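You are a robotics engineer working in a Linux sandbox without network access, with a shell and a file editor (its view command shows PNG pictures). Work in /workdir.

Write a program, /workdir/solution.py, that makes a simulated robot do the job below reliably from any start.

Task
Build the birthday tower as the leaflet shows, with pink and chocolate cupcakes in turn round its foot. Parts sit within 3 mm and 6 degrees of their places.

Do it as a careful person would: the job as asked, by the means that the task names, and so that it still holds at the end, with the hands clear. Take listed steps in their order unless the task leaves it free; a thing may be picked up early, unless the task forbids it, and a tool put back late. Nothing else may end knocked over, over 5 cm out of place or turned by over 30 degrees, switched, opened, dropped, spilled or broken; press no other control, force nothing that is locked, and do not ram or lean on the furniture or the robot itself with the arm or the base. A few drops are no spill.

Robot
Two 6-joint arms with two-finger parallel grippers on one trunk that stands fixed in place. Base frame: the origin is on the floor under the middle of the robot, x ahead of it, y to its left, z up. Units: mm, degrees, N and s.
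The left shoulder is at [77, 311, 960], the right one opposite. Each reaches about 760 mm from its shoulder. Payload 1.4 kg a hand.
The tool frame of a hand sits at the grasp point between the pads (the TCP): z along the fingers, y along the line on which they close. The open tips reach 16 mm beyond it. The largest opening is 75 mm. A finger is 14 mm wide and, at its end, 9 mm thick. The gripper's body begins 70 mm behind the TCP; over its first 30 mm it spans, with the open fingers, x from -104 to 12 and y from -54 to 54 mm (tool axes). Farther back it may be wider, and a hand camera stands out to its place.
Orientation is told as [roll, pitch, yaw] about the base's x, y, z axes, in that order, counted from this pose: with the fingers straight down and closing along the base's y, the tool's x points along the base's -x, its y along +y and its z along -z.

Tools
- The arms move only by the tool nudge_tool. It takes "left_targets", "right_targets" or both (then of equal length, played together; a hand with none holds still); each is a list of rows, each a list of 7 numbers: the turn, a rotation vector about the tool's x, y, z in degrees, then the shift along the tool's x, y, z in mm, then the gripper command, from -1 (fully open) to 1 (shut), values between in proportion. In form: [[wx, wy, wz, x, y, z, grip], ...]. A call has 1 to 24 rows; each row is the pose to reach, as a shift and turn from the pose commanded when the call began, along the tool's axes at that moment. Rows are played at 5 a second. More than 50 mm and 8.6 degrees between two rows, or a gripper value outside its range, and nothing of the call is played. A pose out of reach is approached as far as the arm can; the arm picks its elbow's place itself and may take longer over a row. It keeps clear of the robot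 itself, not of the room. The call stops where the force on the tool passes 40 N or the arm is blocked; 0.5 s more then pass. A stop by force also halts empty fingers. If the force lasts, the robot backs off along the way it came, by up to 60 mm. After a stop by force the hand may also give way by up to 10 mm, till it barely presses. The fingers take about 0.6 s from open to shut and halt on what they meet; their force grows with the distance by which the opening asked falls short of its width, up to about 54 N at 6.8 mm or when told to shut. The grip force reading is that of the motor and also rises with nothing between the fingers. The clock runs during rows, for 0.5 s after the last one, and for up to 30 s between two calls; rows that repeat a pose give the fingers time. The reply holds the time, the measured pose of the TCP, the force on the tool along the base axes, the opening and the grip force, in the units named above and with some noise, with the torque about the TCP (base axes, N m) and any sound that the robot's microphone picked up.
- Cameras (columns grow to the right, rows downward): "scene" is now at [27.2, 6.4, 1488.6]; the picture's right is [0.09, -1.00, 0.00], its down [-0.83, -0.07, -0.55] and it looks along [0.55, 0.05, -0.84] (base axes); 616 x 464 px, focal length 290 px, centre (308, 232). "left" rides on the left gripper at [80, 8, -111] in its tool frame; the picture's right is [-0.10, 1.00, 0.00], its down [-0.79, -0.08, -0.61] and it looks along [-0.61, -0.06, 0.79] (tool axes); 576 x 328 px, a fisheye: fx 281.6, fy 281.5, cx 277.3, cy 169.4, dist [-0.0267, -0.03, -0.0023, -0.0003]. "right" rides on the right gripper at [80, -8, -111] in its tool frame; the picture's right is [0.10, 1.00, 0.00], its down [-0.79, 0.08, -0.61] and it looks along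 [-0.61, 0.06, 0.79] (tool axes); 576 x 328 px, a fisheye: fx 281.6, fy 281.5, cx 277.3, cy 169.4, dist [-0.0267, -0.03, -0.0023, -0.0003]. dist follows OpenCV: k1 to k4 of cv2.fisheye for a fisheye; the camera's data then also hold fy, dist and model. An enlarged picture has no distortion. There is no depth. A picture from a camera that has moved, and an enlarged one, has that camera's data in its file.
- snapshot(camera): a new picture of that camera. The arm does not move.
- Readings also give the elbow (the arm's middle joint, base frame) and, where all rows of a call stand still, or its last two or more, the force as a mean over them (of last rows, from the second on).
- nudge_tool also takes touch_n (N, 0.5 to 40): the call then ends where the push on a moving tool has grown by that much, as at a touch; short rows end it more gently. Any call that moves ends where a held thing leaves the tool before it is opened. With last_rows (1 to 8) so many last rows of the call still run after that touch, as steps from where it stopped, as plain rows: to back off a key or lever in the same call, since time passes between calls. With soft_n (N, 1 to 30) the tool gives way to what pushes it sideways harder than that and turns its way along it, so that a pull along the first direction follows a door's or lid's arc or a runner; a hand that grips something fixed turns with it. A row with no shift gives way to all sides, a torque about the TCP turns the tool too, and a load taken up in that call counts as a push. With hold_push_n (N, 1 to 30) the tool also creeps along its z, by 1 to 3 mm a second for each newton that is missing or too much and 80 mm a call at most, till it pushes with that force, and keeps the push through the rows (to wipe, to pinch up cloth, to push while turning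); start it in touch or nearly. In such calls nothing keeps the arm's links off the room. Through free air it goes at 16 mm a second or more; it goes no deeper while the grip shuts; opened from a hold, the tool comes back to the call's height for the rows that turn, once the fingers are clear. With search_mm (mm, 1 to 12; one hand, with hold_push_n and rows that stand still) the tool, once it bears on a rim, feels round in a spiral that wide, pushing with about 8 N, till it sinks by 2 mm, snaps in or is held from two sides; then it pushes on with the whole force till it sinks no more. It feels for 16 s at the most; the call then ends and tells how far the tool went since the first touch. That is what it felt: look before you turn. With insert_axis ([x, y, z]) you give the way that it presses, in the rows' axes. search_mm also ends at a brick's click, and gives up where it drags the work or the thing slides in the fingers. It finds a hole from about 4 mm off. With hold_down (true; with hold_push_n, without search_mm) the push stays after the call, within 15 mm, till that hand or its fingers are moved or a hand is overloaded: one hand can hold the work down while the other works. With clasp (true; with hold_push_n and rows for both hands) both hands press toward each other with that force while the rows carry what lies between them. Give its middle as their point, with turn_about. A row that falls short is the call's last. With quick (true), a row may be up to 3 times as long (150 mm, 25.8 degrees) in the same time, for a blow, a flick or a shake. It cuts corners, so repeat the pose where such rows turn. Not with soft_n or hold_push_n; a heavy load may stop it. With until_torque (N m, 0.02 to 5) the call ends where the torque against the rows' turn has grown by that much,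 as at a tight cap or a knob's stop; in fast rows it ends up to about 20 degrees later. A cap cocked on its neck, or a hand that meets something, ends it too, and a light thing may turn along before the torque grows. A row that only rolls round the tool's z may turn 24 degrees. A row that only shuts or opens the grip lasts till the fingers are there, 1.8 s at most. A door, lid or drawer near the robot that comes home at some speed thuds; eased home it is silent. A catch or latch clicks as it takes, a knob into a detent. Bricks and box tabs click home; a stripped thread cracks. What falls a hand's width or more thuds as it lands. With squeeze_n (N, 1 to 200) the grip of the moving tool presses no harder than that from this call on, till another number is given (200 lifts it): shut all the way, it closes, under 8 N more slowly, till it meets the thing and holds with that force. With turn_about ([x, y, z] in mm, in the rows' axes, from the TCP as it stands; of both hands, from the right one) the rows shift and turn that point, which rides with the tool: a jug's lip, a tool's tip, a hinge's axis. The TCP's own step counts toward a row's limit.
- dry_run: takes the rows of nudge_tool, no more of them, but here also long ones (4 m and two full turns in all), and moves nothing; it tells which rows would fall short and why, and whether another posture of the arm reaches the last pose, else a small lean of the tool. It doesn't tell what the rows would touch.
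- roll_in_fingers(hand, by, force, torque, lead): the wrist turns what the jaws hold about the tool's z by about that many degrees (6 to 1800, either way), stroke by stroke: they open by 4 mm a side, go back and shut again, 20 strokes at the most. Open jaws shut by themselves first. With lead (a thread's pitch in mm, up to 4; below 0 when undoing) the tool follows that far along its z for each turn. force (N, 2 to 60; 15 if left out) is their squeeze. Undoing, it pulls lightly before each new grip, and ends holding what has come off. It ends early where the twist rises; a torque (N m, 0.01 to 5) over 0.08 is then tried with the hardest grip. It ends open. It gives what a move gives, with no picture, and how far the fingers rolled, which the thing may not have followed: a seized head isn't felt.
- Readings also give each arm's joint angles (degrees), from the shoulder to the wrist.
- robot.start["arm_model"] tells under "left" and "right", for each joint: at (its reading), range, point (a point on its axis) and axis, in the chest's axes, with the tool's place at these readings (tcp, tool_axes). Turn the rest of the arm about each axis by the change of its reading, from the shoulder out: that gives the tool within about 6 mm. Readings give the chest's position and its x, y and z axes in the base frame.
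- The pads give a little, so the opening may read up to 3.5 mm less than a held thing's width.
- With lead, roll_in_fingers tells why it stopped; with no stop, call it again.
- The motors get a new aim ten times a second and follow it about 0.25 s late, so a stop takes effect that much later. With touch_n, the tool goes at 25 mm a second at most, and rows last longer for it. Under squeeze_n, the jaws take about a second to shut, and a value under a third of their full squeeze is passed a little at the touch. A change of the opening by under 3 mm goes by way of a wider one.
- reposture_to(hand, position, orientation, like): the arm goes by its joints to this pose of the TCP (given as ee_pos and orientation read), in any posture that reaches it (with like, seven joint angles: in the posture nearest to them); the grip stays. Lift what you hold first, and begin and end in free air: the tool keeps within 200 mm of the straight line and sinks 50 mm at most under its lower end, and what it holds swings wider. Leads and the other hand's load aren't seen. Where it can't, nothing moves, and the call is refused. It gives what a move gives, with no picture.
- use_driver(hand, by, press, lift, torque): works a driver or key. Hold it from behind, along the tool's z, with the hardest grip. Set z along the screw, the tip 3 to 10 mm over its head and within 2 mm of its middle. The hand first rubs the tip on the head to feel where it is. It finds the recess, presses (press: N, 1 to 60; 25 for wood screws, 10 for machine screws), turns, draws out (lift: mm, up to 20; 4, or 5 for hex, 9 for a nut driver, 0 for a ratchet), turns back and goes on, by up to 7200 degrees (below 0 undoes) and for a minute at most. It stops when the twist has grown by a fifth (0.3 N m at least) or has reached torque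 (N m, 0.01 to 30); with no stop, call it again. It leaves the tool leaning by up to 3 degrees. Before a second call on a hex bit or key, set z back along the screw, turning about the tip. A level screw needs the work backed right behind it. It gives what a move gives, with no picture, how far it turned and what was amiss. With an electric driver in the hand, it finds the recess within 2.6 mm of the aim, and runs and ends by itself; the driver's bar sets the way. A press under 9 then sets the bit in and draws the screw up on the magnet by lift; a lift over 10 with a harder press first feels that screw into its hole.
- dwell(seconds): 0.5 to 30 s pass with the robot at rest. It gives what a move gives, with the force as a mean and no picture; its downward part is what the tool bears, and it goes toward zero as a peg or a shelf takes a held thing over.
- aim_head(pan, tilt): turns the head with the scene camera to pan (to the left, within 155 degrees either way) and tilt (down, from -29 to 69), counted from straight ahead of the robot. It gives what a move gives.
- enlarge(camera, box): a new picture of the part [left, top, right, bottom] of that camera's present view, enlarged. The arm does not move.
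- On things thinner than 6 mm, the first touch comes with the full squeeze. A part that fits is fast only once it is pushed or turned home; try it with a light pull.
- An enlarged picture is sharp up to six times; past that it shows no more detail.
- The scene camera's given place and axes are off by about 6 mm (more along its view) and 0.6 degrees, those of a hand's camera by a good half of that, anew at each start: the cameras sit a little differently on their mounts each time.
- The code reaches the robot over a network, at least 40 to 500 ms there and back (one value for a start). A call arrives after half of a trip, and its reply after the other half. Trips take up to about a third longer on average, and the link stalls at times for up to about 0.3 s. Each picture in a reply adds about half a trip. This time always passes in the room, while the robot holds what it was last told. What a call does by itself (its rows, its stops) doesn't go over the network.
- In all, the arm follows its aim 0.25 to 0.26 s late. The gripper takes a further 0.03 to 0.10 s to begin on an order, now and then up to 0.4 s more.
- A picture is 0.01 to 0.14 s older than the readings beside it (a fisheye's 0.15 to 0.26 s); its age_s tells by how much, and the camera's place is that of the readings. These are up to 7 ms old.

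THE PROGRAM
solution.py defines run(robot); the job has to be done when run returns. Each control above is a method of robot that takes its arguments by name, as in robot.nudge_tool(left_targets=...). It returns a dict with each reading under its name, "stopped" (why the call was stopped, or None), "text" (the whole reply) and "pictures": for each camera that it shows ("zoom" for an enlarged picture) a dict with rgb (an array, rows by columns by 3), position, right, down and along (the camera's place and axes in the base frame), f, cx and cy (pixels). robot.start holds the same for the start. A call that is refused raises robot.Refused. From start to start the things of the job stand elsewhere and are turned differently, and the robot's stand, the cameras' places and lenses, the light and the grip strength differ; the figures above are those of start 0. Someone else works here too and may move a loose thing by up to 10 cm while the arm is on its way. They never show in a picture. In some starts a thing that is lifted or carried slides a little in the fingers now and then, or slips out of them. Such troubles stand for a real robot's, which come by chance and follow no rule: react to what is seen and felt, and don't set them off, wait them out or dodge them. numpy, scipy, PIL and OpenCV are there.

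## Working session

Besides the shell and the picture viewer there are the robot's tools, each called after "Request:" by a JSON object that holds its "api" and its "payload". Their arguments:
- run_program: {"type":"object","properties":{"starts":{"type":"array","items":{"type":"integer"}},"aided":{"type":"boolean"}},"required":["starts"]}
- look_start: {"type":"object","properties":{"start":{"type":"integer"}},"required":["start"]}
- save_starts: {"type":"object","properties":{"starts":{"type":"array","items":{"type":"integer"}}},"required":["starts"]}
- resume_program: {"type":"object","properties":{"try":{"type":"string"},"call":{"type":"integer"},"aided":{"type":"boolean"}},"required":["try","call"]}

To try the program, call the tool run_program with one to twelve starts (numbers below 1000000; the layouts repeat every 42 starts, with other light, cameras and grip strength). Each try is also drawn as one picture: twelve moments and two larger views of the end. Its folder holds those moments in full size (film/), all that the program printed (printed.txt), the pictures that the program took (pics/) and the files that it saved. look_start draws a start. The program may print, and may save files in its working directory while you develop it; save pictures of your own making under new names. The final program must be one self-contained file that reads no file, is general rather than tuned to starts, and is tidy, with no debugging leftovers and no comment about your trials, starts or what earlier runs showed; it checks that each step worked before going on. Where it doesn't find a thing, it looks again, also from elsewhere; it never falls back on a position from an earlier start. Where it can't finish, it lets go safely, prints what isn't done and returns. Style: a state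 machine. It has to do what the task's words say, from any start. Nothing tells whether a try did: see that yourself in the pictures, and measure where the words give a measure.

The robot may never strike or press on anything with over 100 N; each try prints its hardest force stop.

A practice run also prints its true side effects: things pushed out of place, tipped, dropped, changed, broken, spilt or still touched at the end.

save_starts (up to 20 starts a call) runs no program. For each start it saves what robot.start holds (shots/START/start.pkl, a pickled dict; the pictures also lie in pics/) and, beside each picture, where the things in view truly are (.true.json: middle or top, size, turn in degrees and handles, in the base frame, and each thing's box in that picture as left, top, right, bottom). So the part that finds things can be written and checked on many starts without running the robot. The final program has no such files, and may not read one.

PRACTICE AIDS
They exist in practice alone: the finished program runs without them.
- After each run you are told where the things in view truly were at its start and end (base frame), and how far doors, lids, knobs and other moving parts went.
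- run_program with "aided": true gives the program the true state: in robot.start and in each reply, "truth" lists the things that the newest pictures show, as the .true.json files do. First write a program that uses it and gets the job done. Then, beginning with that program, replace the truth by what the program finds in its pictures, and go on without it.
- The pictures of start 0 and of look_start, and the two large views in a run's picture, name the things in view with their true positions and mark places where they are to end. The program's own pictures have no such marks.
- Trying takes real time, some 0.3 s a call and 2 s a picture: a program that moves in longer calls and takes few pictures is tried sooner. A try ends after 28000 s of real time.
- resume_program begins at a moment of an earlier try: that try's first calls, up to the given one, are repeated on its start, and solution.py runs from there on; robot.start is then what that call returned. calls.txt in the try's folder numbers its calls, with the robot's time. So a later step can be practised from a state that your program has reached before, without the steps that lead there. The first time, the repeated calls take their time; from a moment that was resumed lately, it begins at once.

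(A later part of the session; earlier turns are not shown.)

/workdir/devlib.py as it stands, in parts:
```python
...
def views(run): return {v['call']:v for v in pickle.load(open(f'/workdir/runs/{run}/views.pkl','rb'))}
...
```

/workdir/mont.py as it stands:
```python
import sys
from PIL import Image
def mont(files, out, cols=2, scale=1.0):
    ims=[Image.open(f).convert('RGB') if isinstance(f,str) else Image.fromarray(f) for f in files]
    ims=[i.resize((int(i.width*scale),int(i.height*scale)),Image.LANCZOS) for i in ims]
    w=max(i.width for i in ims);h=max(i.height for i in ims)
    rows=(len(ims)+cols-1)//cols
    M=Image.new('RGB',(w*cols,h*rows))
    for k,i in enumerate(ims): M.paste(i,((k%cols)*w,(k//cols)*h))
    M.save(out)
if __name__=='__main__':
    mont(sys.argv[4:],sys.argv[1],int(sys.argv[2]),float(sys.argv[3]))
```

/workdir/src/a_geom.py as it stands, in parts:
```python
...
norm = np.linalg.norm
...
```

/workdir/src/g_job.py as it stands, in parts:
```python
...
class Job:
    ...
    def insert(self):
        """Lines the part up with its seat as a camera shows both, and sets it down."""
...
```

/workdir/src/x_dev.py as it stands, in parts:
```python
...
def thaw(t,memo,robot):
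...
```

View /workdir/tmp/o.png

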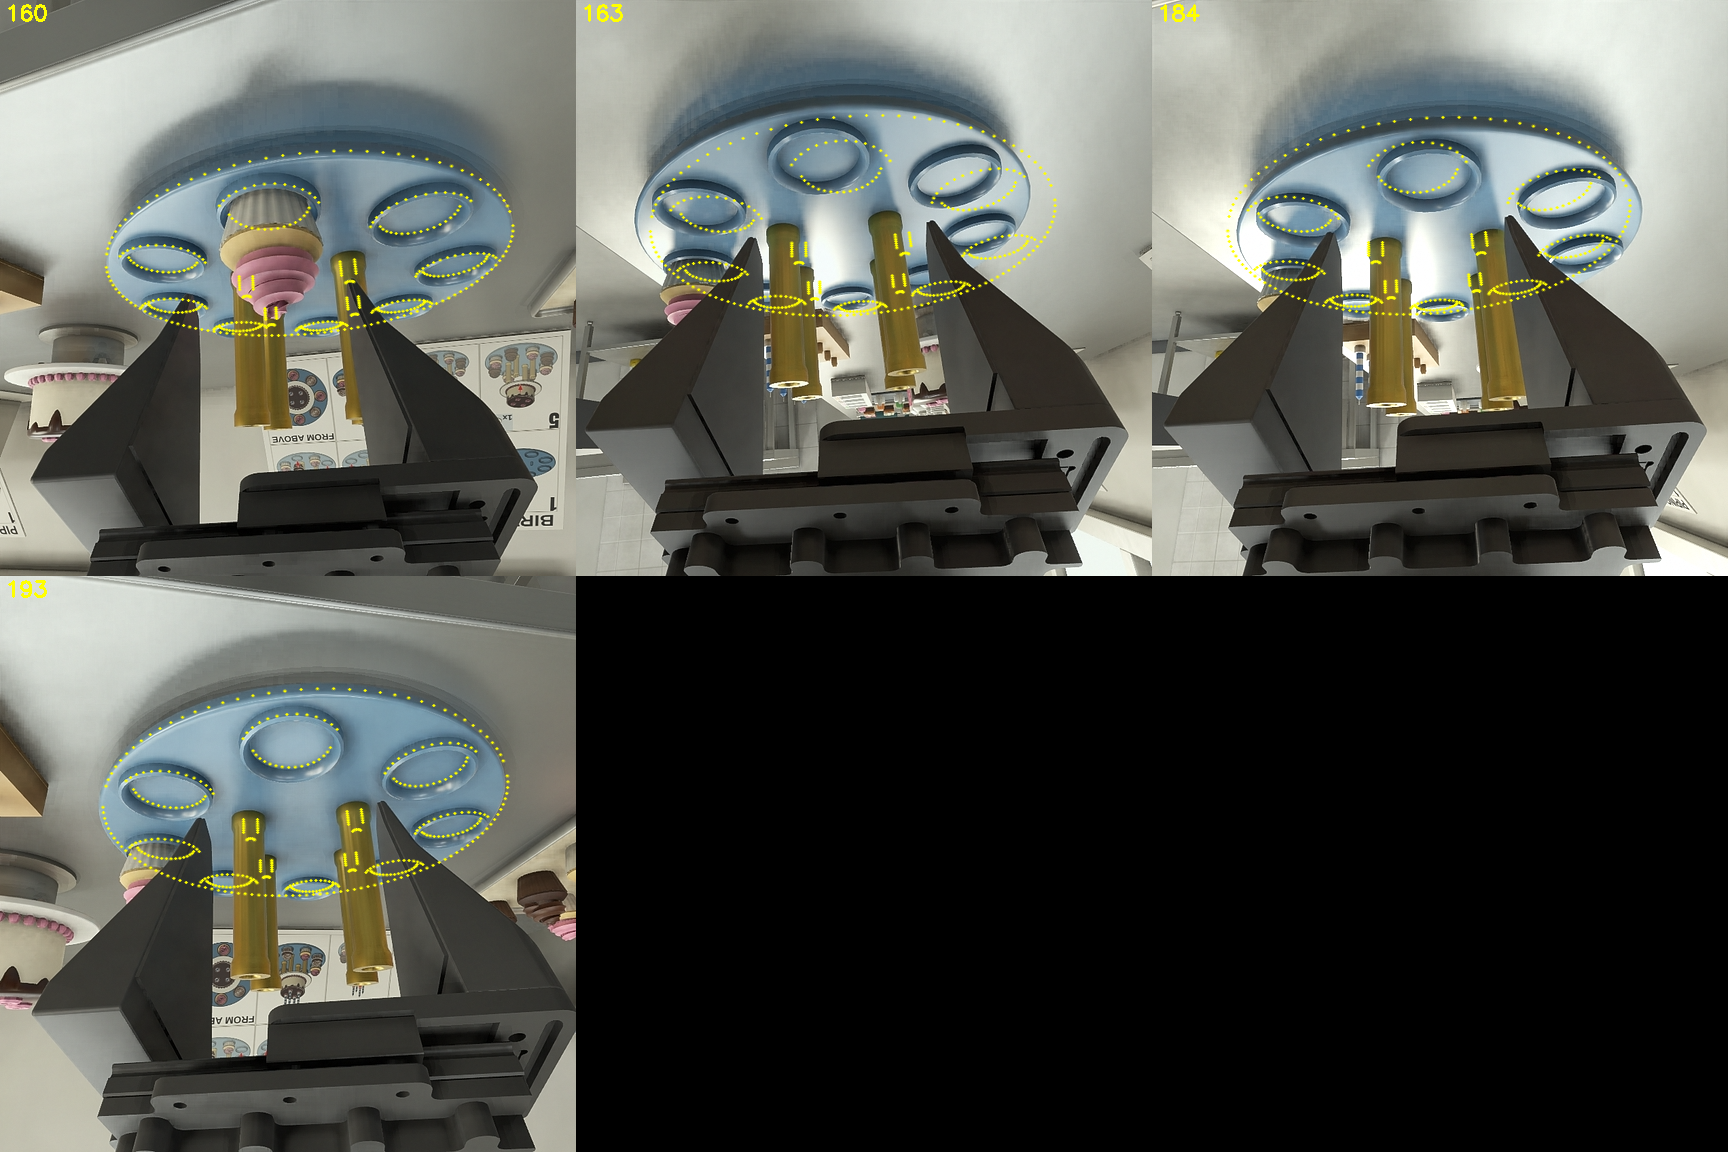

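```bash
cd /workdir; export OMP_NUM_THREADS=1; cat > tmp/mv.py <<'E'
import sys;sys.path.insert(0,'/workdir')
from devlib import *
import json
allv=[]
for run in sorted(glob.glob('/workdir/runs/05[12]_*')):
    V=views(run.split('/')[-1]);out=[]
    for c,d in V.items():
        if d['cam']=='scene':continue
        j=thaw(d['job'],{},None);a=j.arms[d['cam']]
        e=np.array(d['lens']['position'])-(a.reading@a.mount).p
        allv.append(norm(e))
        if norm(e)>0.7:out.append((c,e.round(1).tolist()))
    print(run[-11:],out)
print(np.percentile(allv,[50,90,99,100]),len(allv))
print({k:v for k,v in d['lens'].items() if k!='rgb'})
E
python tmp/mv.py
```

```text
051_start43 [(12, [-0.1, -1.1, 0.5]), (13, [0.0, -1.2, 0.6]), (15, [0.0, -1.2, 0.2]), (21, [-0.3, -1.6, 0.4]), (26, [0.7, -0.1, -0.1]), (29, [1.1, -0.1, 0.2]), (31, [0.0, -0.7, -0.4]), (33, [0.5, -0.7, -0.3]), (35, [0.7, -0.2, -0.2]), (48, [0.0, -1.2, 0.2]), (57, [0.5, -0.8, 0.5]), (62, [0.6, -0.3, -0.3]), (70, [0.4, -0.7, -0.2]), (73, [0.7, -0.4, -0.3]), (80, [0.6, -0.5, -0.2]), (100, [0.8, -0.1, -0.2]), (103, [0.5, -0.5, -0.2]), (109, [0.5, -0.5, -0.3]), (119, [0.6, -0.4, -0.5]), (128, [0.7, -0.2, -0.2]), (135, [0.3, -0.6, -0.4]), (154, [-0.3, -1.9, 0.5]), (160, [-0.7, -2.1, 0.3]), (164, [-0.0, -1.7, 0.7]), (167, [0.1, -0.8, -0.3]), (179, [-0.6, -0.1, 0.4]), (193, [0.1, -0.7, 0.4]), (200, [-1.7, 0.1, -0.5]), (206, [-0.9, 0.0, 0.3]), (212, [-1.1, -0.2, 0.3]), (216, [-0.7, -0.1, 0.2]), (219, [-0.0, -0.7, 0.1]), (231, [0.4, -1.1, 0.6]), (239, [0.3, -0.6, 0.4]), (249, [-0.9, 0.2, 0.6]), (254, [-1.0, -0.1, 0.5]), (258, [-1.0, -0.5, 0.4]), (270, [0.1, -0.9, 0.3]), (278, [0.4, -1.5, 0.5]), (287, [0.6, -1.1, 0.8]), (293, [0.3, -1.1, 0.6]), (297, [0.2, -1.0, 0.4]), (310, [-0.2, -1.3, 0.5]), (313, [-0.6, -0.4, 0.4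]), (320, [0.2, -1.5, 0.7]), (325, [-0.1, -1.0, 0.4]), (329, [0.5, -1.1, 1.1]), (332, [-0.8, 0.2, 0.2]), (342, [0.0, -1.2, 0.0]), (353, [0.2, -1.1, 0.1]), (358, [-0.1, -1.2, 0.4]), (362, [0.1, -1.2, 0.4]), (365, [-0.8, 0.2, 0.2]), (373, [0.0, -0.5, 0.8]), (376, [-0.5, -0.4, 0.3]), (383, [-0.1, -1.0, 0.2]), (387, [0.1, -0.7, 0.4]), (391, [-0.1, -0.8, 0.2]), (402, [0.7, 0.8, -0.4]), (437, [0.6, -0.6, 0.0]), (441, [0.7, -0.2, -0.4]), (451, [0.6, -0.2, -0.4]), (462, [0.9, -0.1, 0.5]), (468, [0.8, -0.2, 0.0]), (478, [0.7, -0.4, -0.3]), (491, [0.6, -0.6, -0.5]), (494, [0.8, -0.4, -0.3]), (509, [0.4, -0.6, -0.2])]
051_start50 [(13, [-0.2, 0.9, -0.5]), (14, [-0.2, 0.8, -0.5]), (16, [0.3, 2.5, -1.3]), (18, [0.0, -0.3, -1.0]), (20, [-0.4, 1.0, -0.7]), (22, [-0.0, 2.1, -0.9]), (29, [-0.2, 0.6, 0.4]), (35, [0.1, 0.7, 0.1]), (47, [-0.3, 1.4, -0.9]), (55, [-0.4, 1.0, -1.2]), (73, [0.1, 1.1, 0.5]), (77, [-0.0, 1.4, 0.1]), (80, [-0.4, -0.7, 0.4]), (121, [0.2, 0.7, 0.4]), (136, [0.0, 0.7, 0.2]), (149, [0.0, 0.7, 0.4]), (153, [0.2, 0.6, 0.4]), (157, [0.4, 0.7, 0.7]), (168, [-0.4, 0.1, -1.2]), (176, [0.2, 1.8, -1.3]), (183, [-0.3, 1.5, -1.4]), (187, [-0.2, 1.6, -1.5]), (190, [-0.2, 0.3, -1.3]), (196, [-0.4, 0.6, -1.1]), (201, [-0.4, 0.8, -1.3]), (205, [-0.1, 1.0, -1.1]), (208, [-0.2, 1.6, -0.7]), (216, [0.8, 2.8, -0.3]), (219, [-0.1, -0.1, -0.8]), (230, [1.5, 2.4, 1.0]), (233, [-0.1, 0.5, -1.1]), (240, [-0.9, 1.6, -2.2]), (246, [-0.0, 1.3, -1.3]), (250, [-0.3, 1.3, -1.0]), (253, [-0.1, -0.0, -0.7]), (261, [-0.4, 1.0, -1.0]), (264, [0.4, 0.5, -1.4]), (272, [-0.6, 0.9, -1.4]), (276, [-0.2, 1.0, -1.7]), (280, [-0.3, 1.5, -1.8]), (293, [-0.3, 0.8, -0.6]), (305, [-0.4, 0.7, -1.0]), (312, [-0.1, -0.2, -0.9]), (318, [-0.2, -0.4, -0.8]), (322, [-0.1, -0.2, -0.7]), (325, [-0.0, 2.3, -0.6]), (337, [-0.1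, 0.2, -0.7]), (344, [-0.3, 0.1, -0.8]), (348, [-0.4, 0.2, -1.0]), (352, [0.0, 0.5, -1.1]), (355, [0.9, 2.9, -1.1]), (365, [-0.1, -0.3, -0.9]), (368, [-0.8, 0.2, -1.3]), (377, [-0.5, 0.3, -0.9]), (384, [-0.1, 0.1, -0.9]), (388, [-0.3, 0.3, -1.2]), (391, [-0.3, -0.0, -1.5]), (404, [-0.1, -0.2, -1.2]), (412, [0.8, 2.6, -1.3]), (417, [0.5, 2.3, -1.5]), (421, [0.4, 2.1, -1.7]), (434, [0.7, 1.2, 0.6]), (441, [0.1, 0.6, 0.7]), (468, [0.2, 0.5, 0.7]), (473, [0.5, -0.1, 0.5]), (477, [0.3, 0.7, 0.3]), (507, [0.3, 0.4, 0.6]), (530, [0.3, 0.4, 0.6])]
051_start52 [(12, [-0.4, 0.9, -0.6]), (13, [-0.2, 0.7, -0.6]), (15, [0.5, 1.1, -1.4]), (17, [-0.4, -0.5, -1.0]), (19, [-0.5, 0.7, -0.6]), (21, [1.2, 1.8, -0.7]), (48, [-0.5, -0.2, -0.5]), (57, [-0.6, -0.0, -0.6]), (69, [0.6, 0.7, 0.2]), (82, [0.4, 0.0, -0.7]), (88, [0.8, 0.7, -0.0]), (146, [-0.4, -0.4, -1.4]), (155, [0.4, 1.4, -1.0]), (162, [0.2, 1.0, -1.1]), (166, [-0.0, 1.1, -1.0]), (169, [-0.2, -0.5, -0.5]), (177, [-0.0, -0.5, -0.8]), (180, [-0.5, -0.9, -0.8]), (184, [-0.3, -0.5, -0.6]), (187, [-0.1, 1.2, -0.7]), (196, [1.1, 1.6, -0.7]), (199, [-0.2, -0.6, -1.8]), (209, [1.4, 1.5, -0.1]), (212, [-0.2, -0.7, -1.1]), (220, [-0.4, 0.8, -1.1]), (226, [-0.5, 0.4, -1.3]), (230, [-0.5, 0.6, -0.9]), (233, [-0.2, -0.2, -1.2]), (245, [-0.2, -0.6, -1.2]), (253, [-0.3, 0.6, -1.0]), (259, [-0.2, 0.9, -1.2]), (263, [-0.2, 0.7, -1.2]), (275, [-0.1, 0.8, -0.8]), (283, [-0.4, -0.5, -0.4]), (286, [-0.4, -0.2, -0.9]), (293, [-0.3, -0.4, -0.7]), (298, [-0.7, -0.7, -1.1]), (302, [-0.4, -0.4, -0.9]), (305, [0.8, 1.6, -0.5]), (314, [-0.6, -0.4, -0.5]), (317, [-0.3, -0.4, -1.0]), (324, [-0.4, -0.4, -2.0]), (327, [-0.4, -0.6, -0.8]), (331, [-0.3, -0.2, -0.8]), (334, [0.8, 1.5, -0.8]), (343, [-0.6, -0.4, -0.8]), (346, [-0.4, -0.3, -1.0]), (354, [-0.5, -0.1,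 -0.8]), (358, [-0.5, -0.4, -0.5]), (362, [-0.3, -0.4, -0.6]), (365, [0.4, 1.7, -1.0]), (374, [-0.5, 0.2, -0.6]), (377, [-0.6, 0.2, -0.7]), (386, [-0.7, -0.7, -0.3]), (389, [-0.7, -0.4, -0.9]), (398, [0.1, -0.5, -1.1]), (401, [-0.8, -0.1, -0.9]), (405, [-0.4, -0.6, -1.0])]
051_start53 [(12, [-0.1, -0.7, 0.5]), (13, [0.0, -0.8, 0.5]), (15, [-0.4, -1.7, 0.4]), (19, [0.4, -0.8, 0.4]), (21, [-0.4, -2.3, 0.6]), (36, [0.8, -0.5, -0.3]), (56, [0.7, 0.3, -0.7]), (138, [0.2, -0.4, 0.8]), (142, [-0.0, -0.4, 1.0]), (146, [-0.3, -0.5, 0.9]), (149, [-0.8, -1.7, 0.9]), (170, [-1.1, -2.3, 0.4]), (174, [-0.9, -2.3, 0.3]), (178, [-1.1, -2.4, 0.2]), (202, [0.4, -1.2, 0.3]), (210, [-0.4, 0.3, 0.5]), (213, [-0.4, -1.9, 0.3]), (225, [-0.1, -1.2, 0.1]), (228, [0.0, 0.1, 0.8]), (236, [-0.3, -0.8, 0.6]), (239, [-0.2, -0.9, 1.0]), (243, [-0.2, -0.8, 0.8]), (254, [0.2, -1.3, 0.5]), (262, [-0.4, -1.7, 0.3]), (265, [0.0, -0.4, 0.6]), (272, [-0.5, -2.1, 0.6]), (277, [-0.3, -2.0, 0.6]), (281, [-0.2, -1.7, 0.8]), (293, [-0.3, -2.1, 0.5]), (304, [-0.2, -2.1, 0.2]), (309, [-0.4, -1.6, 0.5]), (313, [-0.3, -1.8, 0.6]), (325, [-0.1, -1.7, 0.1]), (334, [-0.3, -1.5, 0.8]), (339, [-0.5, -1.8, 0.9]), (343, [-0.3, -1.8, 0.5]), (356, [0.0, -0.3, 0.6]), (359, [-0.4, -0.4, 0.6]), (366, [-0.1, -0.2, 0.7]), (371, [-0.6, -0.4, 0.7]), (375, [-0.1, -0.2, 1.0])]
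051_start54 [(15, [0.5, 0.9, -1.0]), (17, [0.1, -0.9, -0.8]), (19, [-0.0, 0.6, -1.1]), (21, [0.6, 1.1, -0.5]), (27, [0.6, 0.4, 0.0]), (29, [0.3, 0.9, -0.3]), (47, [0.8, 0.7, -0.4]), (55, [-0.1, 0.4, -0.6]), (67, [0.7, 0.3, 0.3]), (84, [0.8, -0.1, -0.4]), (94, [0.1, 0.4, -0.6]), (105, [0.7, 0.2, -0.1]), (109, [0.8, 0.2, -0.2]), (118, [0.4, 0.6, -0.1]), (122, [0.6, 0.4, -0.4]), (126, [0.6, 0.2, -0.3]), (146, [1.6, 1.0, -0.5]), (150, [1.5, 1.1, -0.5]), (154, [1.4, 0.8, -0.6]), (158, [-0.0, -0.1, -0.7]), (164, [0.2, -1.0, -0.7]), (167, [0.0, -0.9, -0.8]), (171, [-0.1, -1.0, -0.6]), (174, [0.1, 0.8, -1.0]), (184, [1.3, 0.8, -0.4]), (196, [1.3, 1.0, -0.5]), (199, [-0.0, -0.2, -0.8]), (206, [0.3, 0.1, -0.9]), (210, [0.1, 0.0, -1.0]), (214, [0.5, 0.6, -0.7]), (228, [0.2, 0.1, -1.2]), (235, [0.1, 0.5, -0.9]), (239, [0.6, 0.8, -0.7]), (243, [0.3, 0.9, -1.0]), (255, [0.1, 0.6, -0.8]), (264, [-0.1, -0.6, -0.5]), (267, [1.0, -0.2, -1.7]), (275, [-0.1, -0.7, -0.5]), (281, [-0.0, -0.5, -0.6]), (285, [0.1, -0.5, -0.8]), (288, [1.1, 1.5, -0.5]), (298, [-0.2, -1.0, -0.2]), (308, [-0.1, -0.5, -0.8]), (312, [-0.1, -0.5, -0.9]), (316, [-0.1, -0.7, -0.8]), (319, [1.2, 1.3, -0.8]), (329, [-0.1, -0.6, -0.5]), (339, [0.1, -0.4, -0.8]), (348, [-0.1, -0.5, -0.6]), (351, [0.5, 1.4, -0.9]), (359, [0.6, 1.1, -0.4]), (362, [0.2, -0.1, -0.9]), (370, [0.8, 0.9, -1.2]), (373, [0.6, 0.5, -1.0]), (377, [0.8, 0.9, -1.0]), (388, [0.6, 0.4, -0.6]), (428, [0.8, 0.3, -0.1]), (443, [0.7, 0.1, -0.5]), (447, [0.6, 0.3, -0.5])]
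051_start56 [(12, [0.6, 0.4, -0.3]), (13, [1.5, 0.5, -0.1]), (15, [2.0, 0.2, -0.7]), (17, [-0.4, -0.2, -0.6]), (19, [0.2, 0.5, -0.6]), (21, [1.9, 0.3, -0.7]), (30, [0.5, -0.0, -0.6]), (36, [0.4, 0.5, -0.4]), (48, [1.0, 0.3, -0.2]), (57, [1.0, 0.6, -0.1]), (68, [0.9, 0.8, -0.2]), (76, [0.5, 0.4, -0.4]), (98, [-0.5, -0.0, -0.6]), (114, [0.4, 0.2, -0.7]), (117, [-0.1, -0.3, -0.7]), (151, [2.8, -1.0, -0.7]), (155, [2.7, -0.8, -0.4]), (159, [2.8, -0.9, -0.5]), (171, [-0.6, -0.7, -0.1]), (174, [-0.5, -0.5, -0.2]), (178, [-0.6, -0.8, -0.5]), (181, [1.3, 0.4, -0.3]), (189, [2.4, -0.1, -0.5]), (192, [-0.8, 0.1, -0.6]), (202, [2.2, -0.2, -0.3]), (205, [-0.6, -0.6, -0.7]), (213, [0.7, 0.4, -1.1]), (217, [0.6, 0.4, -0.8]), (221, [0.8, 0.5, -0.7]), (224, [0.1, -0.2, -0.7]), (233, [0.6, 0.1, -0.7]), (236, [-0.8, -0.5, -1.5]), (243, [1.8, -0.4, -0.9]), (247, [0.8, 0.3, -0.8]), (251, [1.4, 0.6, -0.9]), (262, [0.8, 0.4, -0.6]), (271, [-0.6, -0.3, -0.4]), (282, [-0.7, -0.3, -0.5]), (285, [-0.3, 0.3, -0.7]), (292, [2.1, 0.3, -0.2]), (301, [-0.5, -0.6, -0.3]), (304, [-0.9, -0.4, -1.0]), (315, [-0.4, 0.0, -0.8]), (319, [-0.5, -0.1, -0.7]), (322, [1.8, -0.1, -0.2]), (335, [-0.5, -0.4, -0.5]), (342, [-0.3, -0.1, -0.7]), (345, [-0.4, -0.6, -0.7]), (349, [-0.7, -0.7, -0.9]), (352, [2.4, 0.3, -0.5]), (360, [2.1, 0.2, -0.7]), (363, [-0.3, 0.1, -0.7]), (370, [1.4, 0.7, -0.9]), (374, [1.5, 0.5, -1.2]), (378, [1.0, 0.1, -1.2]), (389, [0.5, 0.7, -0.3]), (420, [0.6, 0.4, -0.2]), (431, [0.6, 0.3, -0.4]), (477, [0.6, 0.3, -0.3])]
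051_start57 [(12, [-0.4, -0.5, 0.7]), (13, [-0.4, -0.6, 0.7]), (15, [-1.1, -1.0, 1.0]), (17, [-0.7, 0.3, 1.0]), (19, [-0.8, -0.8, 0.4]), (21, [-1.4, -1.2, 0.9]), (29, [-0.6, -0.3, -0.4]), (78, [-0.5, 0.1, -0.7]), (96, [-0.5, -0.3, -0.5]), (120, [-0.3, 0.1, -0.8]), (147, [-1.0, 0.1, 1.0]), (154, [-0.9, 0.0, 0.7]), (161, [-0.8, -0.0, 0.9]), (165, [-0.9, 0.0, 0.7]), (168, [-1.5, -1.2, 0.8]), (177, [-0.7, 0.2, 0.8]), (180, [-0.9, -0.1, 0.9]), (186, [-0.9, -1.2, 1.1]), (191, [-1.3, -0.7, 1.1]), (195, [-1.2, -0.4, 1.0]), (205, [-0.4, 0.5, 0.7]), (211, [-0.6, 0.7, 0.6]), (215, [-0.6, 0.7, 0.8]), (218, [-0.5, -0.8, 0.7]), (227, [-0.3, -0.0, 0.6]), (230, [-1.0, -1.4, 0.3]), (242, [-0.6, -0.8, 0.7]), (245, [-1.0, 0.3, 0.7]), (252, [-0.4, -0.2, 1.0]), (258, [-0.6, -0.3, 0.8]), (262, [-0.8, -0.4, 1.2]), (273, [-0.6, -0.6, 0.8]), (281, [-1.3, -1.6, 0.6]), (284, [-0.3, -0.1, 0.7]), (292, [-0.8, -1.4, 1.2]), (298, [-1.1, -1.0, 0.6]), (302, [-1.1, -1.0, 0.6]), (305, [-0.4, 0.3, 0.5]), (314, [-0.8, -1.1, 0.6]), (317, [-1.0, 0.2, 0.7]), (324, [-1.3, -1.3, 1.0]), (329, [-1.1, -0.9, 0.9]), (333, [-0.8, -1.5, 0.6]), (336, [-0.7, 0.5, 0.7]), (351, [-1.4, -1.4, 0.4]), (354, [-0.7, -0.0, 0.8]), (361, [-0.9, -1.2, 0.7]), (367, [-1.4, -1.2, 0.7]), (371, [-1.2, -1.2, 0.7]), (374, [-0.8, 0.1, 0.9]), (382, [-0.7, 0.1, 1.0]), (386, [-0.6, 0.3, 0.8]), (390, [-1.0, 0.1, 1.0]), (402, [0.6, 0.0, 0.9]), (485, [0.6, 0.2, -0.6])]
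051_start58 [(13, [-1.1, -0.3, 0.1]), (14, [-1.1, -0.4, 0.1]), (16, [-2.3, 0.3, 0.5]), (18, [-0.5, 0.4, 0.6]), (20, [-1.2, -0.1, 0.5]), (22, [-1.8, 0.2, 0.5]), (81, [0.1, -0.7, -0.2]), (121, [-0.9, -0.0, 0.7]), (127, [-0.6, -0.1, 0.5]), (133, [-0.7, -0.1, 0.8]), (137, [-0.8, 0.0, 0.0]), (140, [-0.8, 0.1, 0.4]), (153, [-1.4, 0.0, 0.6]), (160, [-1.2, 0.1, 0.4]), (163, [-1.1, -0.2, 0.6]), (167, [-1.4, 0.2, 0.4]), (170, [-1.4, -0.0, 0.2]), (178, [-2.0, 0.3, 0.5]), (190, [-1.4, 0.5, 1.2]), (193, [-0.8, 0.1, 0.2]), (201, [-1.3, -0.0, 0.4]), (204, [-1.3, 0.3, 0.5]), (208, [-1.2, -0.0, 0.4]), (219, [-1.4, 0.0, 0.4]), (222, [-0.8, 0.1, 0.6]), (229, [-1.3, 0.4, 0.7]), (234, [-1.1, 0.1, 0.6]), (238, [-1.1, 0.2, 0.7]), (251, [-0.9, -0.4, 0.4]), (259, [-0.3, 0.0, 0.9]), (262, [-0.7, 0.1, 0.6]), (284, [-0.2, 0.3, 0.7]), (287, [-1.7, -0.1, 0.2]), (296, [-0.2, 0.4, 0.6]), (299, [-0.6, -0.1, 0.4]), (306, [-0.8, -0.1, 0.4]), (315, [-1.0, -0.2, 0.4]), (318, [-2.1, 0.3, 0.2]), (328, [-0.4, -0.0, 0.6]), (331, [-0.9, 0.0, -0.0]), (338, [-0.6, -0.1, 0.7]), (343, [-0.6, 0.1, 0.6]), (347, [-0.7, 0.0, 0.6]), (350, [-2.1, 0.6, 0.5]), (359, [-1.0, -0.0, 0.5]), (362, [-1.1, 0.1, 0.2]), (371, [-0.9, 0.0, 0.7]), (374, [-1.1, -0.1, 0.6]), (396, [-0.7, 0.2, 0.5]), (402, [-1.7, -0.0, 0.6]), (407, [-1.5, 0.4, 0.4]), (411, [-1.6, 0.2, 0.6]), (488, [0.9, 0.0, -0.4])]
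051_start59 [(12, [-1.5, 0.0, 0.1]), (13, [-1.5, -0.1, 0.1]), (15, [-2.6, 1.0, 0.2]), (19, [-1.1, 0.1, 0.3]), (21, [-2.5, 0.7, 0.1]), (33, [-0.5, -0.4, 0.3]), (35, [-0.9, -0.3, 0.3]), (47, [-1.7, 0.0, 0.0]), (55, [-1.3, 0.1, 0.1]), (72, [-0.7, -0.3, 0.2]), (79, [-0.9, -0.4, 0.5]), (97, [-0.5, -0.0, 1.1]), (112, [-0.8, -0.0, 0.1]), (127, [-0.6, 0.3, 0.3]), (150, [-2.6, 1.8, -0.1]), (154, [-2.2, 1.7, 0.1]), (158, [-2.4, 1.8, 0.5]), (162, [-0.6, 0.6, 0.1]), (170, [-1.1, -0.1, 0.0]), (174, [-1.7, 0.1, 0.3]), (178, [-1.4, 0.2, 0.5]), (181, [-1.6, 0.3, -0.0]), (190, [-2.5, 1.1, 0.1]), (202, [-2.9, 1.3, -0.2]), (205, [-1.1, 0.3, -0.5]), (212, [-2.0, 0.2, 0.4]), (216, [-1.4, -0.0, 0.1]), (220, [-1.2, 0.1, 0.3]), (223, [0.7, -0.2, 0.7]), (234, [-1.1, 0.1, 1.0]), (237, [-0.4, 0.1, 0.6]), (244, [-1.7, 0.5, 0.5]), (249, [-2.0, 0.2, 0.2]), (253, [-1.7, 0.6, 0.3]), (265, [-1.4, 0.4, -0.3]), (277, [-0.9, 0.2, -0.0]), (284, [-0.6, 0.1, 0.4]), (296, [-2.6, 0.9, -0.1]), (328, [-2.7, 0.8, 0.2]), (340, [-0.8, 0.4, 0.7]), (354, [-0.4, 0.6, 0.2]), (361, [-2.6, 0.9, -0.1]), (370, [-0.9, 0.1, 0.3]), (373, [-1.1, 0.0, -0.0]), (394, [-0.6, 0.3, 0.4]), (401, [-0.6, 0.3, 0.5]), (403, [-0.7, 0.2, 0.3]), (423, [-0.0, -0.4, 1.0]), (456, [-0.4, 0.3, 0.7]), (475, [-0.8, 0.1, 0.6])]
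051_start60 [(13, [0.1, 1.6, -0.7]), (14, [0.1, 1.5, -0.7]), (16, [1.2, 2.4, -1.4]), (18, [-0.2, -0.0, -1.5]), (20, [0.1, 1.6, -1.1]), (22, [1.3, 2.4, -0.9]), (28, [0.1, 0.7, 0.4]), (32, [-0.9, 0.2, 0.6]), (48, [0.3, 1.6, -0.5]), (57, [0.1, 2.0, -0.3]), (69, [-0.5, 0.2, 0.7]), (76, [-1.2, 0.7, 0.3]), (86, [-0.6, 0.6, 0.1]), (96, [-0.2, -0.1, 1.0]), (99, [-0.3, 0.2, 0.6]), (131, [-0.6, 0.0, 0.4]), (142, [-0.4, 0.5, -0.8]), (150, [2.6, 2.5, -0.6]), (154, [2.6, 2.6, -0.9]), (158, [2.5, 2.6, -1.1]), (162, [-0.3, 0.8, -1.3]), (172, [0.0, -0.8, -0.5]), (178, [0.1, -0.4, -0.9]), (182, [0.1, -0.5, -1.0]), (185, [0.5, 1.8, -0.9]), (193, [1.2, 2.8, -1.2]), (196, [-0.5, 0.4, -1.0]), (206, [1.8, 2.9, -0.7]), (209, [0.1, -0.2, -1.5]), (217, [0.1, 1.5, -1.6]), (223, [0.1, 1.5, -1.4]), (227, [-0.4, 1.5, -1.1]), (230, [-0.7, 0.1, -0.7]), (238, [-0.4, 1.3, -1.2]), (241, [-0.4, 0.5, -1.5]), (249, [-0.1, 1.7, -1.2]), (254, [-0.3, 1.1, -1.5]), (258, [0.5, 1.9, -1.9]), (270, [-0.3, 1.2, -0.8]), (278, [-0.6, -0.1, -0.8]), (281, [-0.5, 0.4, -1.3]), (288, [-0.2, 0.2, -1.5]), (293, [-0.1, 0.2, -0.7]), (297, [-0.3, 0.2, -1.3]), (300, [1.3, 2.4, -0.9]), (312, [-0.6, -0.2, -1.0]), (318, [-0.5, 0.1, -1.0]), (323, [-0.5, -0.1, -1.1]), (327, [-0.2, 0.4, -0.7]), (330, [1.4, 3.0, -1.1]), (339, [-0.3, 0.0, -0.7]), (342, [0.0, 1.1, -1.1]), (349, [-0.1, 0.3, -1.1]), (353, [0.0, 0.4, -1.1]), (357, [-0.4, 0.1, -0.9]), (360, [1.3, 2.4, -1.0]), (368, [0.5, 2.7, -0.3]), (371, [0.3, 0.5, -1.2]), (380, [0.4, 2.2, -1.2]), (384, [0.6, 2.2, -1.0]), (388, [0.3, 2.6, -1.0]), (422, [-0.4, 0.3, 0.6]), (430, [-0.5, -0.1, 0.6]), (476, [-0.4, 0.4, 0.5])]
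052_start20 [(13, [-0.2, 1.0, -0.5]), (14, [-0.2, 0.9, -0.5]), (16, [0.8, 1.8, -0.7]), (18, [-0.2, -0.1, -0.8]), (20, [0.1, 0.8, -0.1]), (22, [0.8, 1.8, -0.2]), (49, [-0.1, 1.0, -0.2]), (60, [-0.1, 1.0, -0.4]), (74, [0.3, -0.8, 0.2]), (98, [-0.8, -0.1, 0.0]), (140, [-0.6, 0.2, -0.6]), (148, [0.2, 1.7, -0.7]), (155, [0.1, 1.6, -0.8]), (159, [0.5, 1.4, -0.9]), (162, [-0.1, 0.5, -0.7]), (169, [-0.3, 0.3, -1.1]), (173, [-0.5, 0.4, -0.8]), (177, [-0.3, 0.8, -0.5]), (180, [0.1, 0.9, -0.4]), (190, [0.6, 2.0, -0.5]), (206, [0.7, 1.9, -0.5]), (209, [-0.3, 0.4, -0.7]), (215, [-0.4, 1.0, -1.2]), (219, [-0.4, 0.8, -1.1]), (223, [-0.7, 0.7, -0.6]), (244, [-0.3, 0.8, -1.0]), (253, [0.4, 0.3, -0.9]), (259, [-0.2, 0.9, -1.2]), (263, [0.2, 1.0, -1.1]), (276, [-0.3, 0.6, -0.6]), (296, [-0.1, -0.4, -0.7]), (310, [0.5, 2.0, -0.5]), (339, [-0.5, -0.4, -0.4]), (343, [-0.4, -0.3, -0.5]), (346, [0.5, 1.7, -0.5]), (358, [-0.3, 0.2, -0.6]), (374, [-0.2, -0.1, -0.8]), (377, [0.6, 1.8, -0.4]), (391, [0.4, 1.7, -0.5]), (394, [-0.4, -0.5, -0.9]), (401, [0.3, 1.7, -1.1]), (406, [-0.0, 1.3, -1.3]), (410, [-0.2, 1.6, -1.0]), (520, [-0.2, -0.3, 0.7])]
052_start21 [(12, [-0.8, -0.3, 0.7]), (13, [-0.7, -0.4, 0.7]), (15, [-2.0, -0.1, 0.1]), (17, [-0.5, 0.2, 0.6]), (19, [-0.8, -0.3, 0.4]), (21, [-2.3, 0.1, 0.5]), (48, [-1.2, -0.5, 0.3]), (57, [-1.1, -0.2, 0.2]), (62, [-1.2, -0.1, -1.2]), (103, [-0.4, -0.2, -0.7]), (114, [-0.6, 0.5, -0.1]), (149, [-2.1, -0.3, 0.6]), (153, [-1.7, -0.7, 0.7]), (157, [-2.1, 0.1, 0.4]), (171, [-0.0, 0.9, 0.2]), (178, [-1.4, -0.6, 0.3]), (186, [-1.7, 0.1, 0.7]), (198, [-2.2, -0.2, 0.4]), (201, [-0.7, -0.0, 0.4]), (207, [-1.3, -0.6, 0.6]), (214, [-1.5, 0.0, 0.6]), (218, [-1.2, -0.2, 0.4]), (221, [-0.5, -0.4, 0.3]), (229, [-1.4, -0.3, 1.0]), (240, [-1.6, -0.2, 0.5]), (247, [-1.7, -0.2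, 0.6]), (251, [-1.5, -0.0, 0.8]), (262, [-0.8, -0.3, 0.4]), (289, [-0.5, 0.0, 0.6]), (292, [-2.0, -0.6, 0.7]), (323, [-2.1, -0.2, 0.5]), (332, [-0.8, 0.1, 0.4]), (344, [-0.8, -0.1, 0.7]), (350, [-0.7, 0.2, 0.4]), (354, [-0.6, -0.3, 0.5]), (357, [-2.5, -0.4, 0.1]), (365, [-1.1, -0.4, 0.1]), (374, [-1.1, -0.3, 0.3]), (382, [-1.3, -0.4, 0.4]), (386, [-1.1, -0.3, 0.3])]
052_start22 [(12, [-0.2, -0.8, -0.1]), (13, [-0.2, -0.9, -0.1]), (15, [0.1, -1.0, 0.4]), (17, [-0.6, -0.5, 0.2]), (21, [0.3, -1.3, 0.1]), (131, [-0.0, 0.6, -0.6]), (163, [3.4, -1.5, 4.6]), (184, [0.3, -1.4, -0.2]), (193, [-0.8, -0.4, -0.1]), (196, [-0.3, -0.6, 0.3]), (205, [-0.4, -0.6, 0.1]), (213, [-0.5, -0.5, 0.1]), (224, [-0.2, -1.1, 0.3]), (238, [0.2, -0.7, 0.3]), (249, [0.3, -1.0, -0.4]), (262, [-0.0, -0.8, -0.5]), (273, [-0.6, -0.7, 0.0]), (277, [-0.4, -0.6, 0.1]), (288, [-0.2, -0.8, 0.0]), (298, [0.3, -1.4, -0.2]), (307, [0.2, -1.6, 0.2]), (312, [0.6, -1.0, -0.2]), (316, [0.4, -1.4, 0.1]), (319, [-0.4, -0.6, 0.3]), (329, [0.2, -1.3, 0.0]), (341, [0.8, -1.5, 0.1]), (345, [0.2, -1.1, 0.2]), (349, [0.1, -1.2, 0.2]), (352, [-0.7, -0.9, 0.0]), (363, [0.2, -1.7, 0.1]), (366, [-0.8, -0.8, -0.3]), (375, [0.3, -0.9, -0.1]), (380, [0.0, -0.8, 0.3]), (384, [0.3, -0.7, 0.2]), (440, [0.1, -0.8, 0.0]), (442, [-0.1, -0.9, -0.3])]
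052_start23 [(13, [0.8, -0.3, -0.2]), (14, [0.8, -0.4, -0.2]), (16, [1.6, -1.7, -0.0]), (20, [0.9, -0.6, -0.0]), (22, [1.7, -1.6, -0.8]), (30, [1.3, 0.0, -0.2]), (36, [0.9, -0.1, -0.2]), (48, [1.1, -0.5, -0.5]), (57, [1.2, -0.6, -0.4]), (68, [0.7, 0.3, -0.3]), (87, [0.8, -0.4, -0.5]), (91, [0.6, -0.4, -0.4]), (109, [0.7, -0.2, -0.1]), (138, [0.6, -0.2, -0.4]), (161, [1.7, -2.5, -0.0]), (170, [1.0, -2.8, -0.1]), (174, [1.5, -2.5, -0.2]), (185, [0.7, 0.1, -0.0]), (197, [1.3, -0.3, -0.3]), (205, [1.7, -2.2, 0.1]), (221, [1.5, -1.9, 0.0]), (233, [0.8, -0.4, -0.5]), (237, [0.6, -0.5, -0.4]), (241, [0.6, -0.4, -0.1]), (252, [0.8, -0.6, -0.1]), (255, [-0.4, -0.1, -1.0]), (263, [1.8, -2.3, -0.3]), (268, [1.5, -2.4, 0.1]), (272, [1.6, -2.2, -0.4]), (284, [0.8, -0.4, -0.0]), (314, [1.5, -1.7, -0.2]), (346, [1.2, -1.5, -0.1]), (368, [-0.5, -0.3, -0.4]), (372, [-0.6, -0.4, 0.4]), (384, [1.6, -1.2, -0.3]), (391, [1.8, -1.7, 0.1]), (395, [1.7, -1.7, -0.3]), (407, [0.8, 0.5, 0.1]), (451, [0.6, -0.3, -0.4]), (458, [0.4, -0.1, -0.8]), (472, [0.7, -0.4, -0.1]), (493, [0.8, -0.1, -0.2]), (505, [0.8, -0.4, -0.3]), (509, [0.8, -0.6, -0.1])]
052_start24 [(16, [-1.5, 1.6, -0.3]), (20, [-0.8, 0.4, -0.2]), (22, [-1.2, 1.5, -0.4]), (36, [-0.4, 0.5, 0.1]), (49, [-1.3, 0.3, -0.4]), (57, [-1.4, 0.5, -0.3]), (77, [-0.3, 0.9, 0.2]), (151, [-1.4, 0.5, -0.2]), (157, [-1.3, 1.1, 0.1]), (161, [-1.5, 0.5, -0.2]), (164, [-1.1, 0.3, 0.1]), (176, [-0.9, 0.4, 0.1]), (180, [-0.8, 0.2, -0.1]), (183, [-1.1, 0.5, 0.2]), (191, [-1.3, 1.7, -0.2]), (194, [-0.3, 0.6, -0.3]), (205, [-1.5, 1.7, 0.1]), (215, [-1.0, 0.6, 0.3]), (219, [-0.9, 0.4, -0.1]), (223, [-1.0, 0.3, -0.4]), (234, [-0.9, 0.3, -0.1]), (244, [-0.8, 0.8, -0.1]), (252, [-1.4, 0.5, -0.4]), (256, [-1.8, 0.7, -0.1]), (269, [-0.8, 0.2, 0.1]), (302, [-1.1, 1.6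, -0.0]), (335, [-1.3, 1.4, -0.2]), (344, [0.6, -0.5, 0.8]), (347, [-0.6, 0.1, -0.5]), (366, [-1.2, 1.7, 0.0]), (377, [-0.8, 0.6, -0.1]), (386, [-1.1, 0.5, -0.3]), (394, [-1.1, 0.7, -0.3]), (400, [-1.0, 0.5, 0.2]), (404, [-1.0, 0.5, -0.2]), (416, [-0.0, -0.9, 0.8])]
052_start25 [(15, [0.3, 2.2, -1.2]), (17, [0.1, -0.2, -1.0]), (19, [-0.2, 0.9, -0.4]), (21, [0.8, 2.2, -0.4]), (28, [0.1, 0.6, 0.2]), (56, [-0.7, -0.0, -0.4]), (76, [0.5, 0.4, 0.3]), (79, [-0.1, 0.5, 0.6]), (145, [0.6, -0.8, -0.8]), (153, [-0.6, 0.9, -1.2]), (160, [-0.1, 1.2, -0.8]), (164, [-0.0, 1.5, -1.2]), (167, [0.9, 2.3, -0.5]), (176, [0.3, -0.4, -0.8]), (179, [-0.1, -0.2, -0.8]), (185, [-0.2, 1.3, -0.8]), (190, [-0.1, 1.7, -0.9]), (194, [-0.3, 1.3, -0.4]), (197, [0.2, -0.2, -1.3]), (206, [-0.1, 0.6, -1.0]), (210, [-0.2, 0.8, -1.0]), (214, [-0.2, 0.6, -0.7]), (217, [-0.4, 0.7, -0.5]), (225, [0.6, -0.6, -0.3]), (228, [0.4, 1.7, -0.8]), (239, [-0.3, 1.2, -0.4]), (242, [1.0, -0.2, -1.2]), (250, [-0.1, 0.5, -1.0]), (254, [-0.2, 1.0, -1.1]), (258, [-0.3, 0.7, -0.9]), (269, [-0.2, 1.0, -0.3]), (277, [0.4, 2.0, -0.4]), (288, [0.2, 2.1, -0.6]), (292, [0.3, 1.9, -0.6]), (296, [0.1, 2.1, -0.7]), (308, [0.3, 1.8, -0.0]), (311, [0.7, -0.5, -0.7]), (319, [0.4, 1.9, -0.7]), (323, [0.1, 2.2, -0.4]), (327, [0.3, 2.2, -0.6]), (330, [0.5, -0.3, -0.8]), (340, [0.1, 1.9, -0.4]), (343, [0.1, -0.3, -0.6]), (350, [0.6, 1.9, -0.5]), (354, [0.1, 2.0, -0.4]), (358, [0.5, 2.2, -0.7]), (361, [-0.0, 0.5, -0.8]), (369, [0.6, -0.4, -1.1]), (374, [0.3, -0.3, -1.1]), (378, [0.1, -0.1, -0.8]), (438, [0.6, -0.1, 0.4])]
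052_start26 [(13, [-1.1, -0.7, 0.4]), (14, [-1.0, -0.8, 0.4]), (16, [-1.9, -0.4, 0.5]), (20, [-0.7, -0.7, 0.1]), (22, [-1.8, -0.8, 0.2]), (56, [-0.5, -0.6, 0.4]), (61, [0.5, -0.5, -0.5]), (96, [0.6, -0.5, -0.1]), (148, [-0.3, 1.2, -0.4]), (155, [-0.7, -0.3, 0.3]), (161, [-0.8, -0.6, 0.4]), (167, [-0.9, -0.4, 0.2]), (171, [-1.0, -0.5, 0.7]), (174, [-0.4, -0.7, 0.2]), (185, [-1.5, -0.2, 0.1]), (197, [-0.8, -0.1, 0.1]), (204, [-0.6, -0.7, 0.1]), (212, [-0.9, -0.5, 0.3]), (215, [-1.0, -1.0, 0.1]), (224, [-0.9, -0.6, -0.3]), (233, [-0.9, -0.4, 0.7]), (237, [-0.9, -0.4, 0.4]), (241, [-0.8, -0.4, 0.3]), (252, [-0.5, -0.6, -0.1]), (261, [-1.4, -0.7, 0.0]), (264, [-0.4, -0.6, -0.0]), (270, [-1.6, -1.0, 0.4]), (278, [-1.2, -0.5, 0.7]), (282, [-1.2, -0.5, 0.0]), (294, [-1.5, -0.9, 0.0]), (303, [-1.2, -0.5, 0.2]), (308, [-1.0, -0.7, 0.3]), (312, [-1.3, -0.7, 0.2]), (325, [-1.3, -0.9, 0.1]), (328, [-0.7, -0.2, -0.0]), (334, [-1.1, -0.5, -0.1]), (338, [-1.3, -0.8, 0.6]), (342, [-0.9, -0.8, 0.4]), (356, [-0.7, -0.3, 0.0]), (383, [0.7, -0.1, -0.5]), (390, [0.6, -0.7, -0.0]), (447, [0.8, -0.4, -0.2])]
052_start27 [(13, [0.8, -0.7, 0.2]), (14, [0.8, -0.8, 0.2]), (16, [0.6, -1.8, 0.4]), (20, [0.8, -0.6, -0.0]), (22, [0.8, -2.1, 0.2]), (48, [0.6, -0.9, -0.1]), (57, [0.9, -0.9, -0.1]), (134, [-0.5, 0.4, 0.3]), (162, [0.5, -2.2, -0.0]), (177, [0.6, -0.1, 0.5]), (188, [0.0, -2.5, 0.0]), (191, [0.2, -2.6, 0.4]), (195, [0.4, -2.0, 0.5]), (224, [0.9, -0.5, 0.3]), (235, [0.6, -1.6, -0.0]), (243, [0.9, -0.7, 0.2]), (272, [0.9, -0.4, -0.1]), (280, [0.6, -1.6, 0.2]), (289, [1.0, -1.9, 0.4]), (292, [0.6, -1.5, 0.2]), (296, [0.9, -1.9, 0.9]), (308, [0.8, -1.5, -0.0]), (318, [1.0, -1.6, 0.3]), (323, [0.5, -1.5, -0.0]), (327, [1.0, -1.4, 0.1]), (339, [0.6, -1.6, -0.0]), (350, [1.0, -1.7, 0.0]), (355, [0.8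, -1.4, 0.2]), (359, [0.5, -1.3, 0.0]), (380, [0.1, 0.5, 0.5]), (396, [0.3, 1.0, 0.2])]
052_start28 [(12, [-1.2, 1.0, -0.5]), (13, [-1.2, 0.9, -0.5]), (15, [-1.1, 2.4, -0.5]), (19, [-1.0, 1.0, -0.2]), (21, [-1.3, 2.7, -0.7]), (29, [-0.9, 0.4, 0.3]), (33, [-0.7, 0.7, 0.1]), (35, [-0.7, 0.4, 0.3]), (54, [-0.3, 1.0, 0.2]), (59, [-0.6, 0.8, 0.2]), (63, [-0.2, 0.7, 0.2]), (66, [-0.8, 0.6, 0.2]), (73, [-0.6, 0.7, 0.4]), (79, [-0.6, 0.7, 0.2]), (86, [-0.8, 0.9, 0.1]), (99, [-0.5, 0.8, 0.2]), (102, [0.0, 0.6, 0.3]), (109, [-0.4, 0.7, 0.3]), (114, [-0.8, 0.7, 0.4]), (138, [-0.5, 2.4, -0.9]), (144, [-0.7, 3.3, -0.5]), (148, [-0.4, 3.4, -0.5]), (151, [-1.0, 2.9, -0.3]), (160, [-0.2, 0.1, -0.7]), (163, [-0.5, 0.3, -0.5]), (172, [-0.9, 1.3, -0.6]), (176, [-1.0, 1.6, -0.3]), (180, [-1.1, 1.4, -0.6]), (190, [0.9, 0.2, -0.3]), (194, [0.7, -0.0, -0.4]), (198, [0.7, 0.2, -0.5]), (201, [-1.1, 1.2, -0.2]), (212, [0.6, 0.3, -0.3]), (215, [-1.3, 2.1, -0.5]), (223, [-1.0, 1.2, -0.2]), (232, [0.5, 0.4, -0.5]), (251, [-0.6, 1.2, -0.2]), (259, [-1.1, 2.2, -0.0]), (262, [-1.1, 0.9, -0.2]), (268, [-1.3, 2.5, -0.5]), (272, [-1.4, 2.4, -0.3]), (276, [-1.3, 2.2, -0.4]), (289, [-1.3, 2.2, -0.1]), (299, [-1.2, 2.3, -0.2]), (303, [-1.1, 1.7, -0.3]), (307, [-1.3, 2.0, -0.7]), (321, [-1.4, 2.2, -0.4]), (331, [-1.2, 2.0, -0.6]), (336, [-1.2, 1.9, -0.3]), (340, [-1.4, 1.9, -0.3]), (350, [0.7, -0.4, -0.6]), (395, [-0.3, 0.9, 0.6]), (401, [0.0, 1.0, 0.6]), (406, [-0.6, 1.0, 0.1]), (410, [-0.2, 0.8, 0.5]), (413, [-0.5, 0.9, 0.2]), (419, [0.3, 1.4, 0.2]), (428, [-0.4, 0.7, 0.3]), (431, [-0.2, 0.6, 0.4]), (438, [-0.2, 0.6, 0.3]), (442, [-0.5, 0.8, 0.5]), (449, [-0.5, 0.7, 0.0]), (455, [-0.4, 0.8, -0.3]), (461, [-0.7, 0.9, 0.1]), (465, [-0.4, 0.6, 0.2])]
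052_start29 [(12, [0.8, 0.2, -0.5]), (13, [0.9, 0.2, -0.5]), (15, [1.5, 0.7, -0.9]), (17, [0.1, -0.7, -0.2]), (21, [2.0, 0.8, -0.4]), (30, [-0.0, 0.8, -0.2]), (36, [-0.3, 0.6, -0.1]), (72, [0.9, 0.2, 0.1]), (76, [-0.2, 0.8, -0.1]), (89, [-0.1, 0.8, -0.1]), (101, [0.7, 1.2, 0.3]), (105, [0.3, 0.6, -0.3]), (128, [0.8, -0.3, 0.1]), (144, [0.3, -0.6, -0.6]), (158, [0.2, -0.0, -1.1]), (161, [2.1, 0.8, -0.1]), (170, [-0.1, -0.7, -0.6]), (181, [0.9, 0.6, -0.8]), (187, [0.7, 0.5, -0.9]), (191, [0.6, 0.4, -0.9]), (194, [0.0, -0.7, -0.2]), (202, [0.3, 0.1, -0.8]), (206, [0.6, 0.1, -0.8]), (210, [0.3, 0.1, -0.8]), (213, [0.6, 0.1, -0.3]), (221, [0.2, -0.6, -0.5]), (224, [1.4, 0.7, -0.3]), (232, [0.6, 0.5, -0.4]), (235, [0.0, -1.2, -0.6]), (243, [0.1, 0.0, -0.8]), (247, [0.5, 0.2, -1.2]), (262, [1.0, 0.6, -0.4]), (271, [1.4, 0.5, -0.2]), (274, [0.3, -0.2, -1.0]), (280, [1.2, 0.5, -0.7]), (284, [1.6, 0.9, -0.4]), (288, [1.5, 0.7, -0.7]), (301, [1.2, 0.8, -0.3]), (304, [-0.2, -0.5, -0.8]), (310, [1.4, 0.6, -0.4]), (314, [1.2, 0.7, -0.6]), (318, [1.4, 0.5, -0.7]), (321, [0.2, -0.8, -0.5]), (330, [1.5, 1.4, 0.5]), (333, [-0.5, -0.3, -0.8]), (341, [1.6, 0.7, -0.6]), (346, [1.4, 0.5, -0.5]), (350, [1.4, 0.6, -0.6]), (353, [0.2, -0.4, -1.0]), (361, [0.0, -0.3, -0.8]), (364, [0.0, -0.4, -0.6]), (368, [0.2, -0.1, -0.7]), (379, [0.5, 0.5, 0.3]), (411, [0.3, 1.3, -0.1]), (417, [0.3, 0.7, 0.2]), (421, [0.4, 0.7, -0.1]), (424, [0.2, 0.5, -0.5]), (437, [0.6, 0.5, -0.1]), (441, [0.3, 0.7, -0.3]), (444, [0.4, 1.0, 0.2]), (449, [0.1, 0.9, 0.1]), (456, [-0.0, 0.8, -0.1]), (463, [0.2, 0.7, -0.1]), (468, [0.7, 0.9, -0.2])]
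[0.76 1.9  3.01 5.96] 1864
{'position': array([  29.5,   -0.1, 1490.8]), 'right': array([-0., -1.,  0.]), 'down': array([-0.82,  0.  , -0.57]), 'along': array([ 0.57, -0.  , -0.82]), 'f': 965.0, 'cx': 900.0, 'cy': 416.0, 'age_s': 0.021}
```

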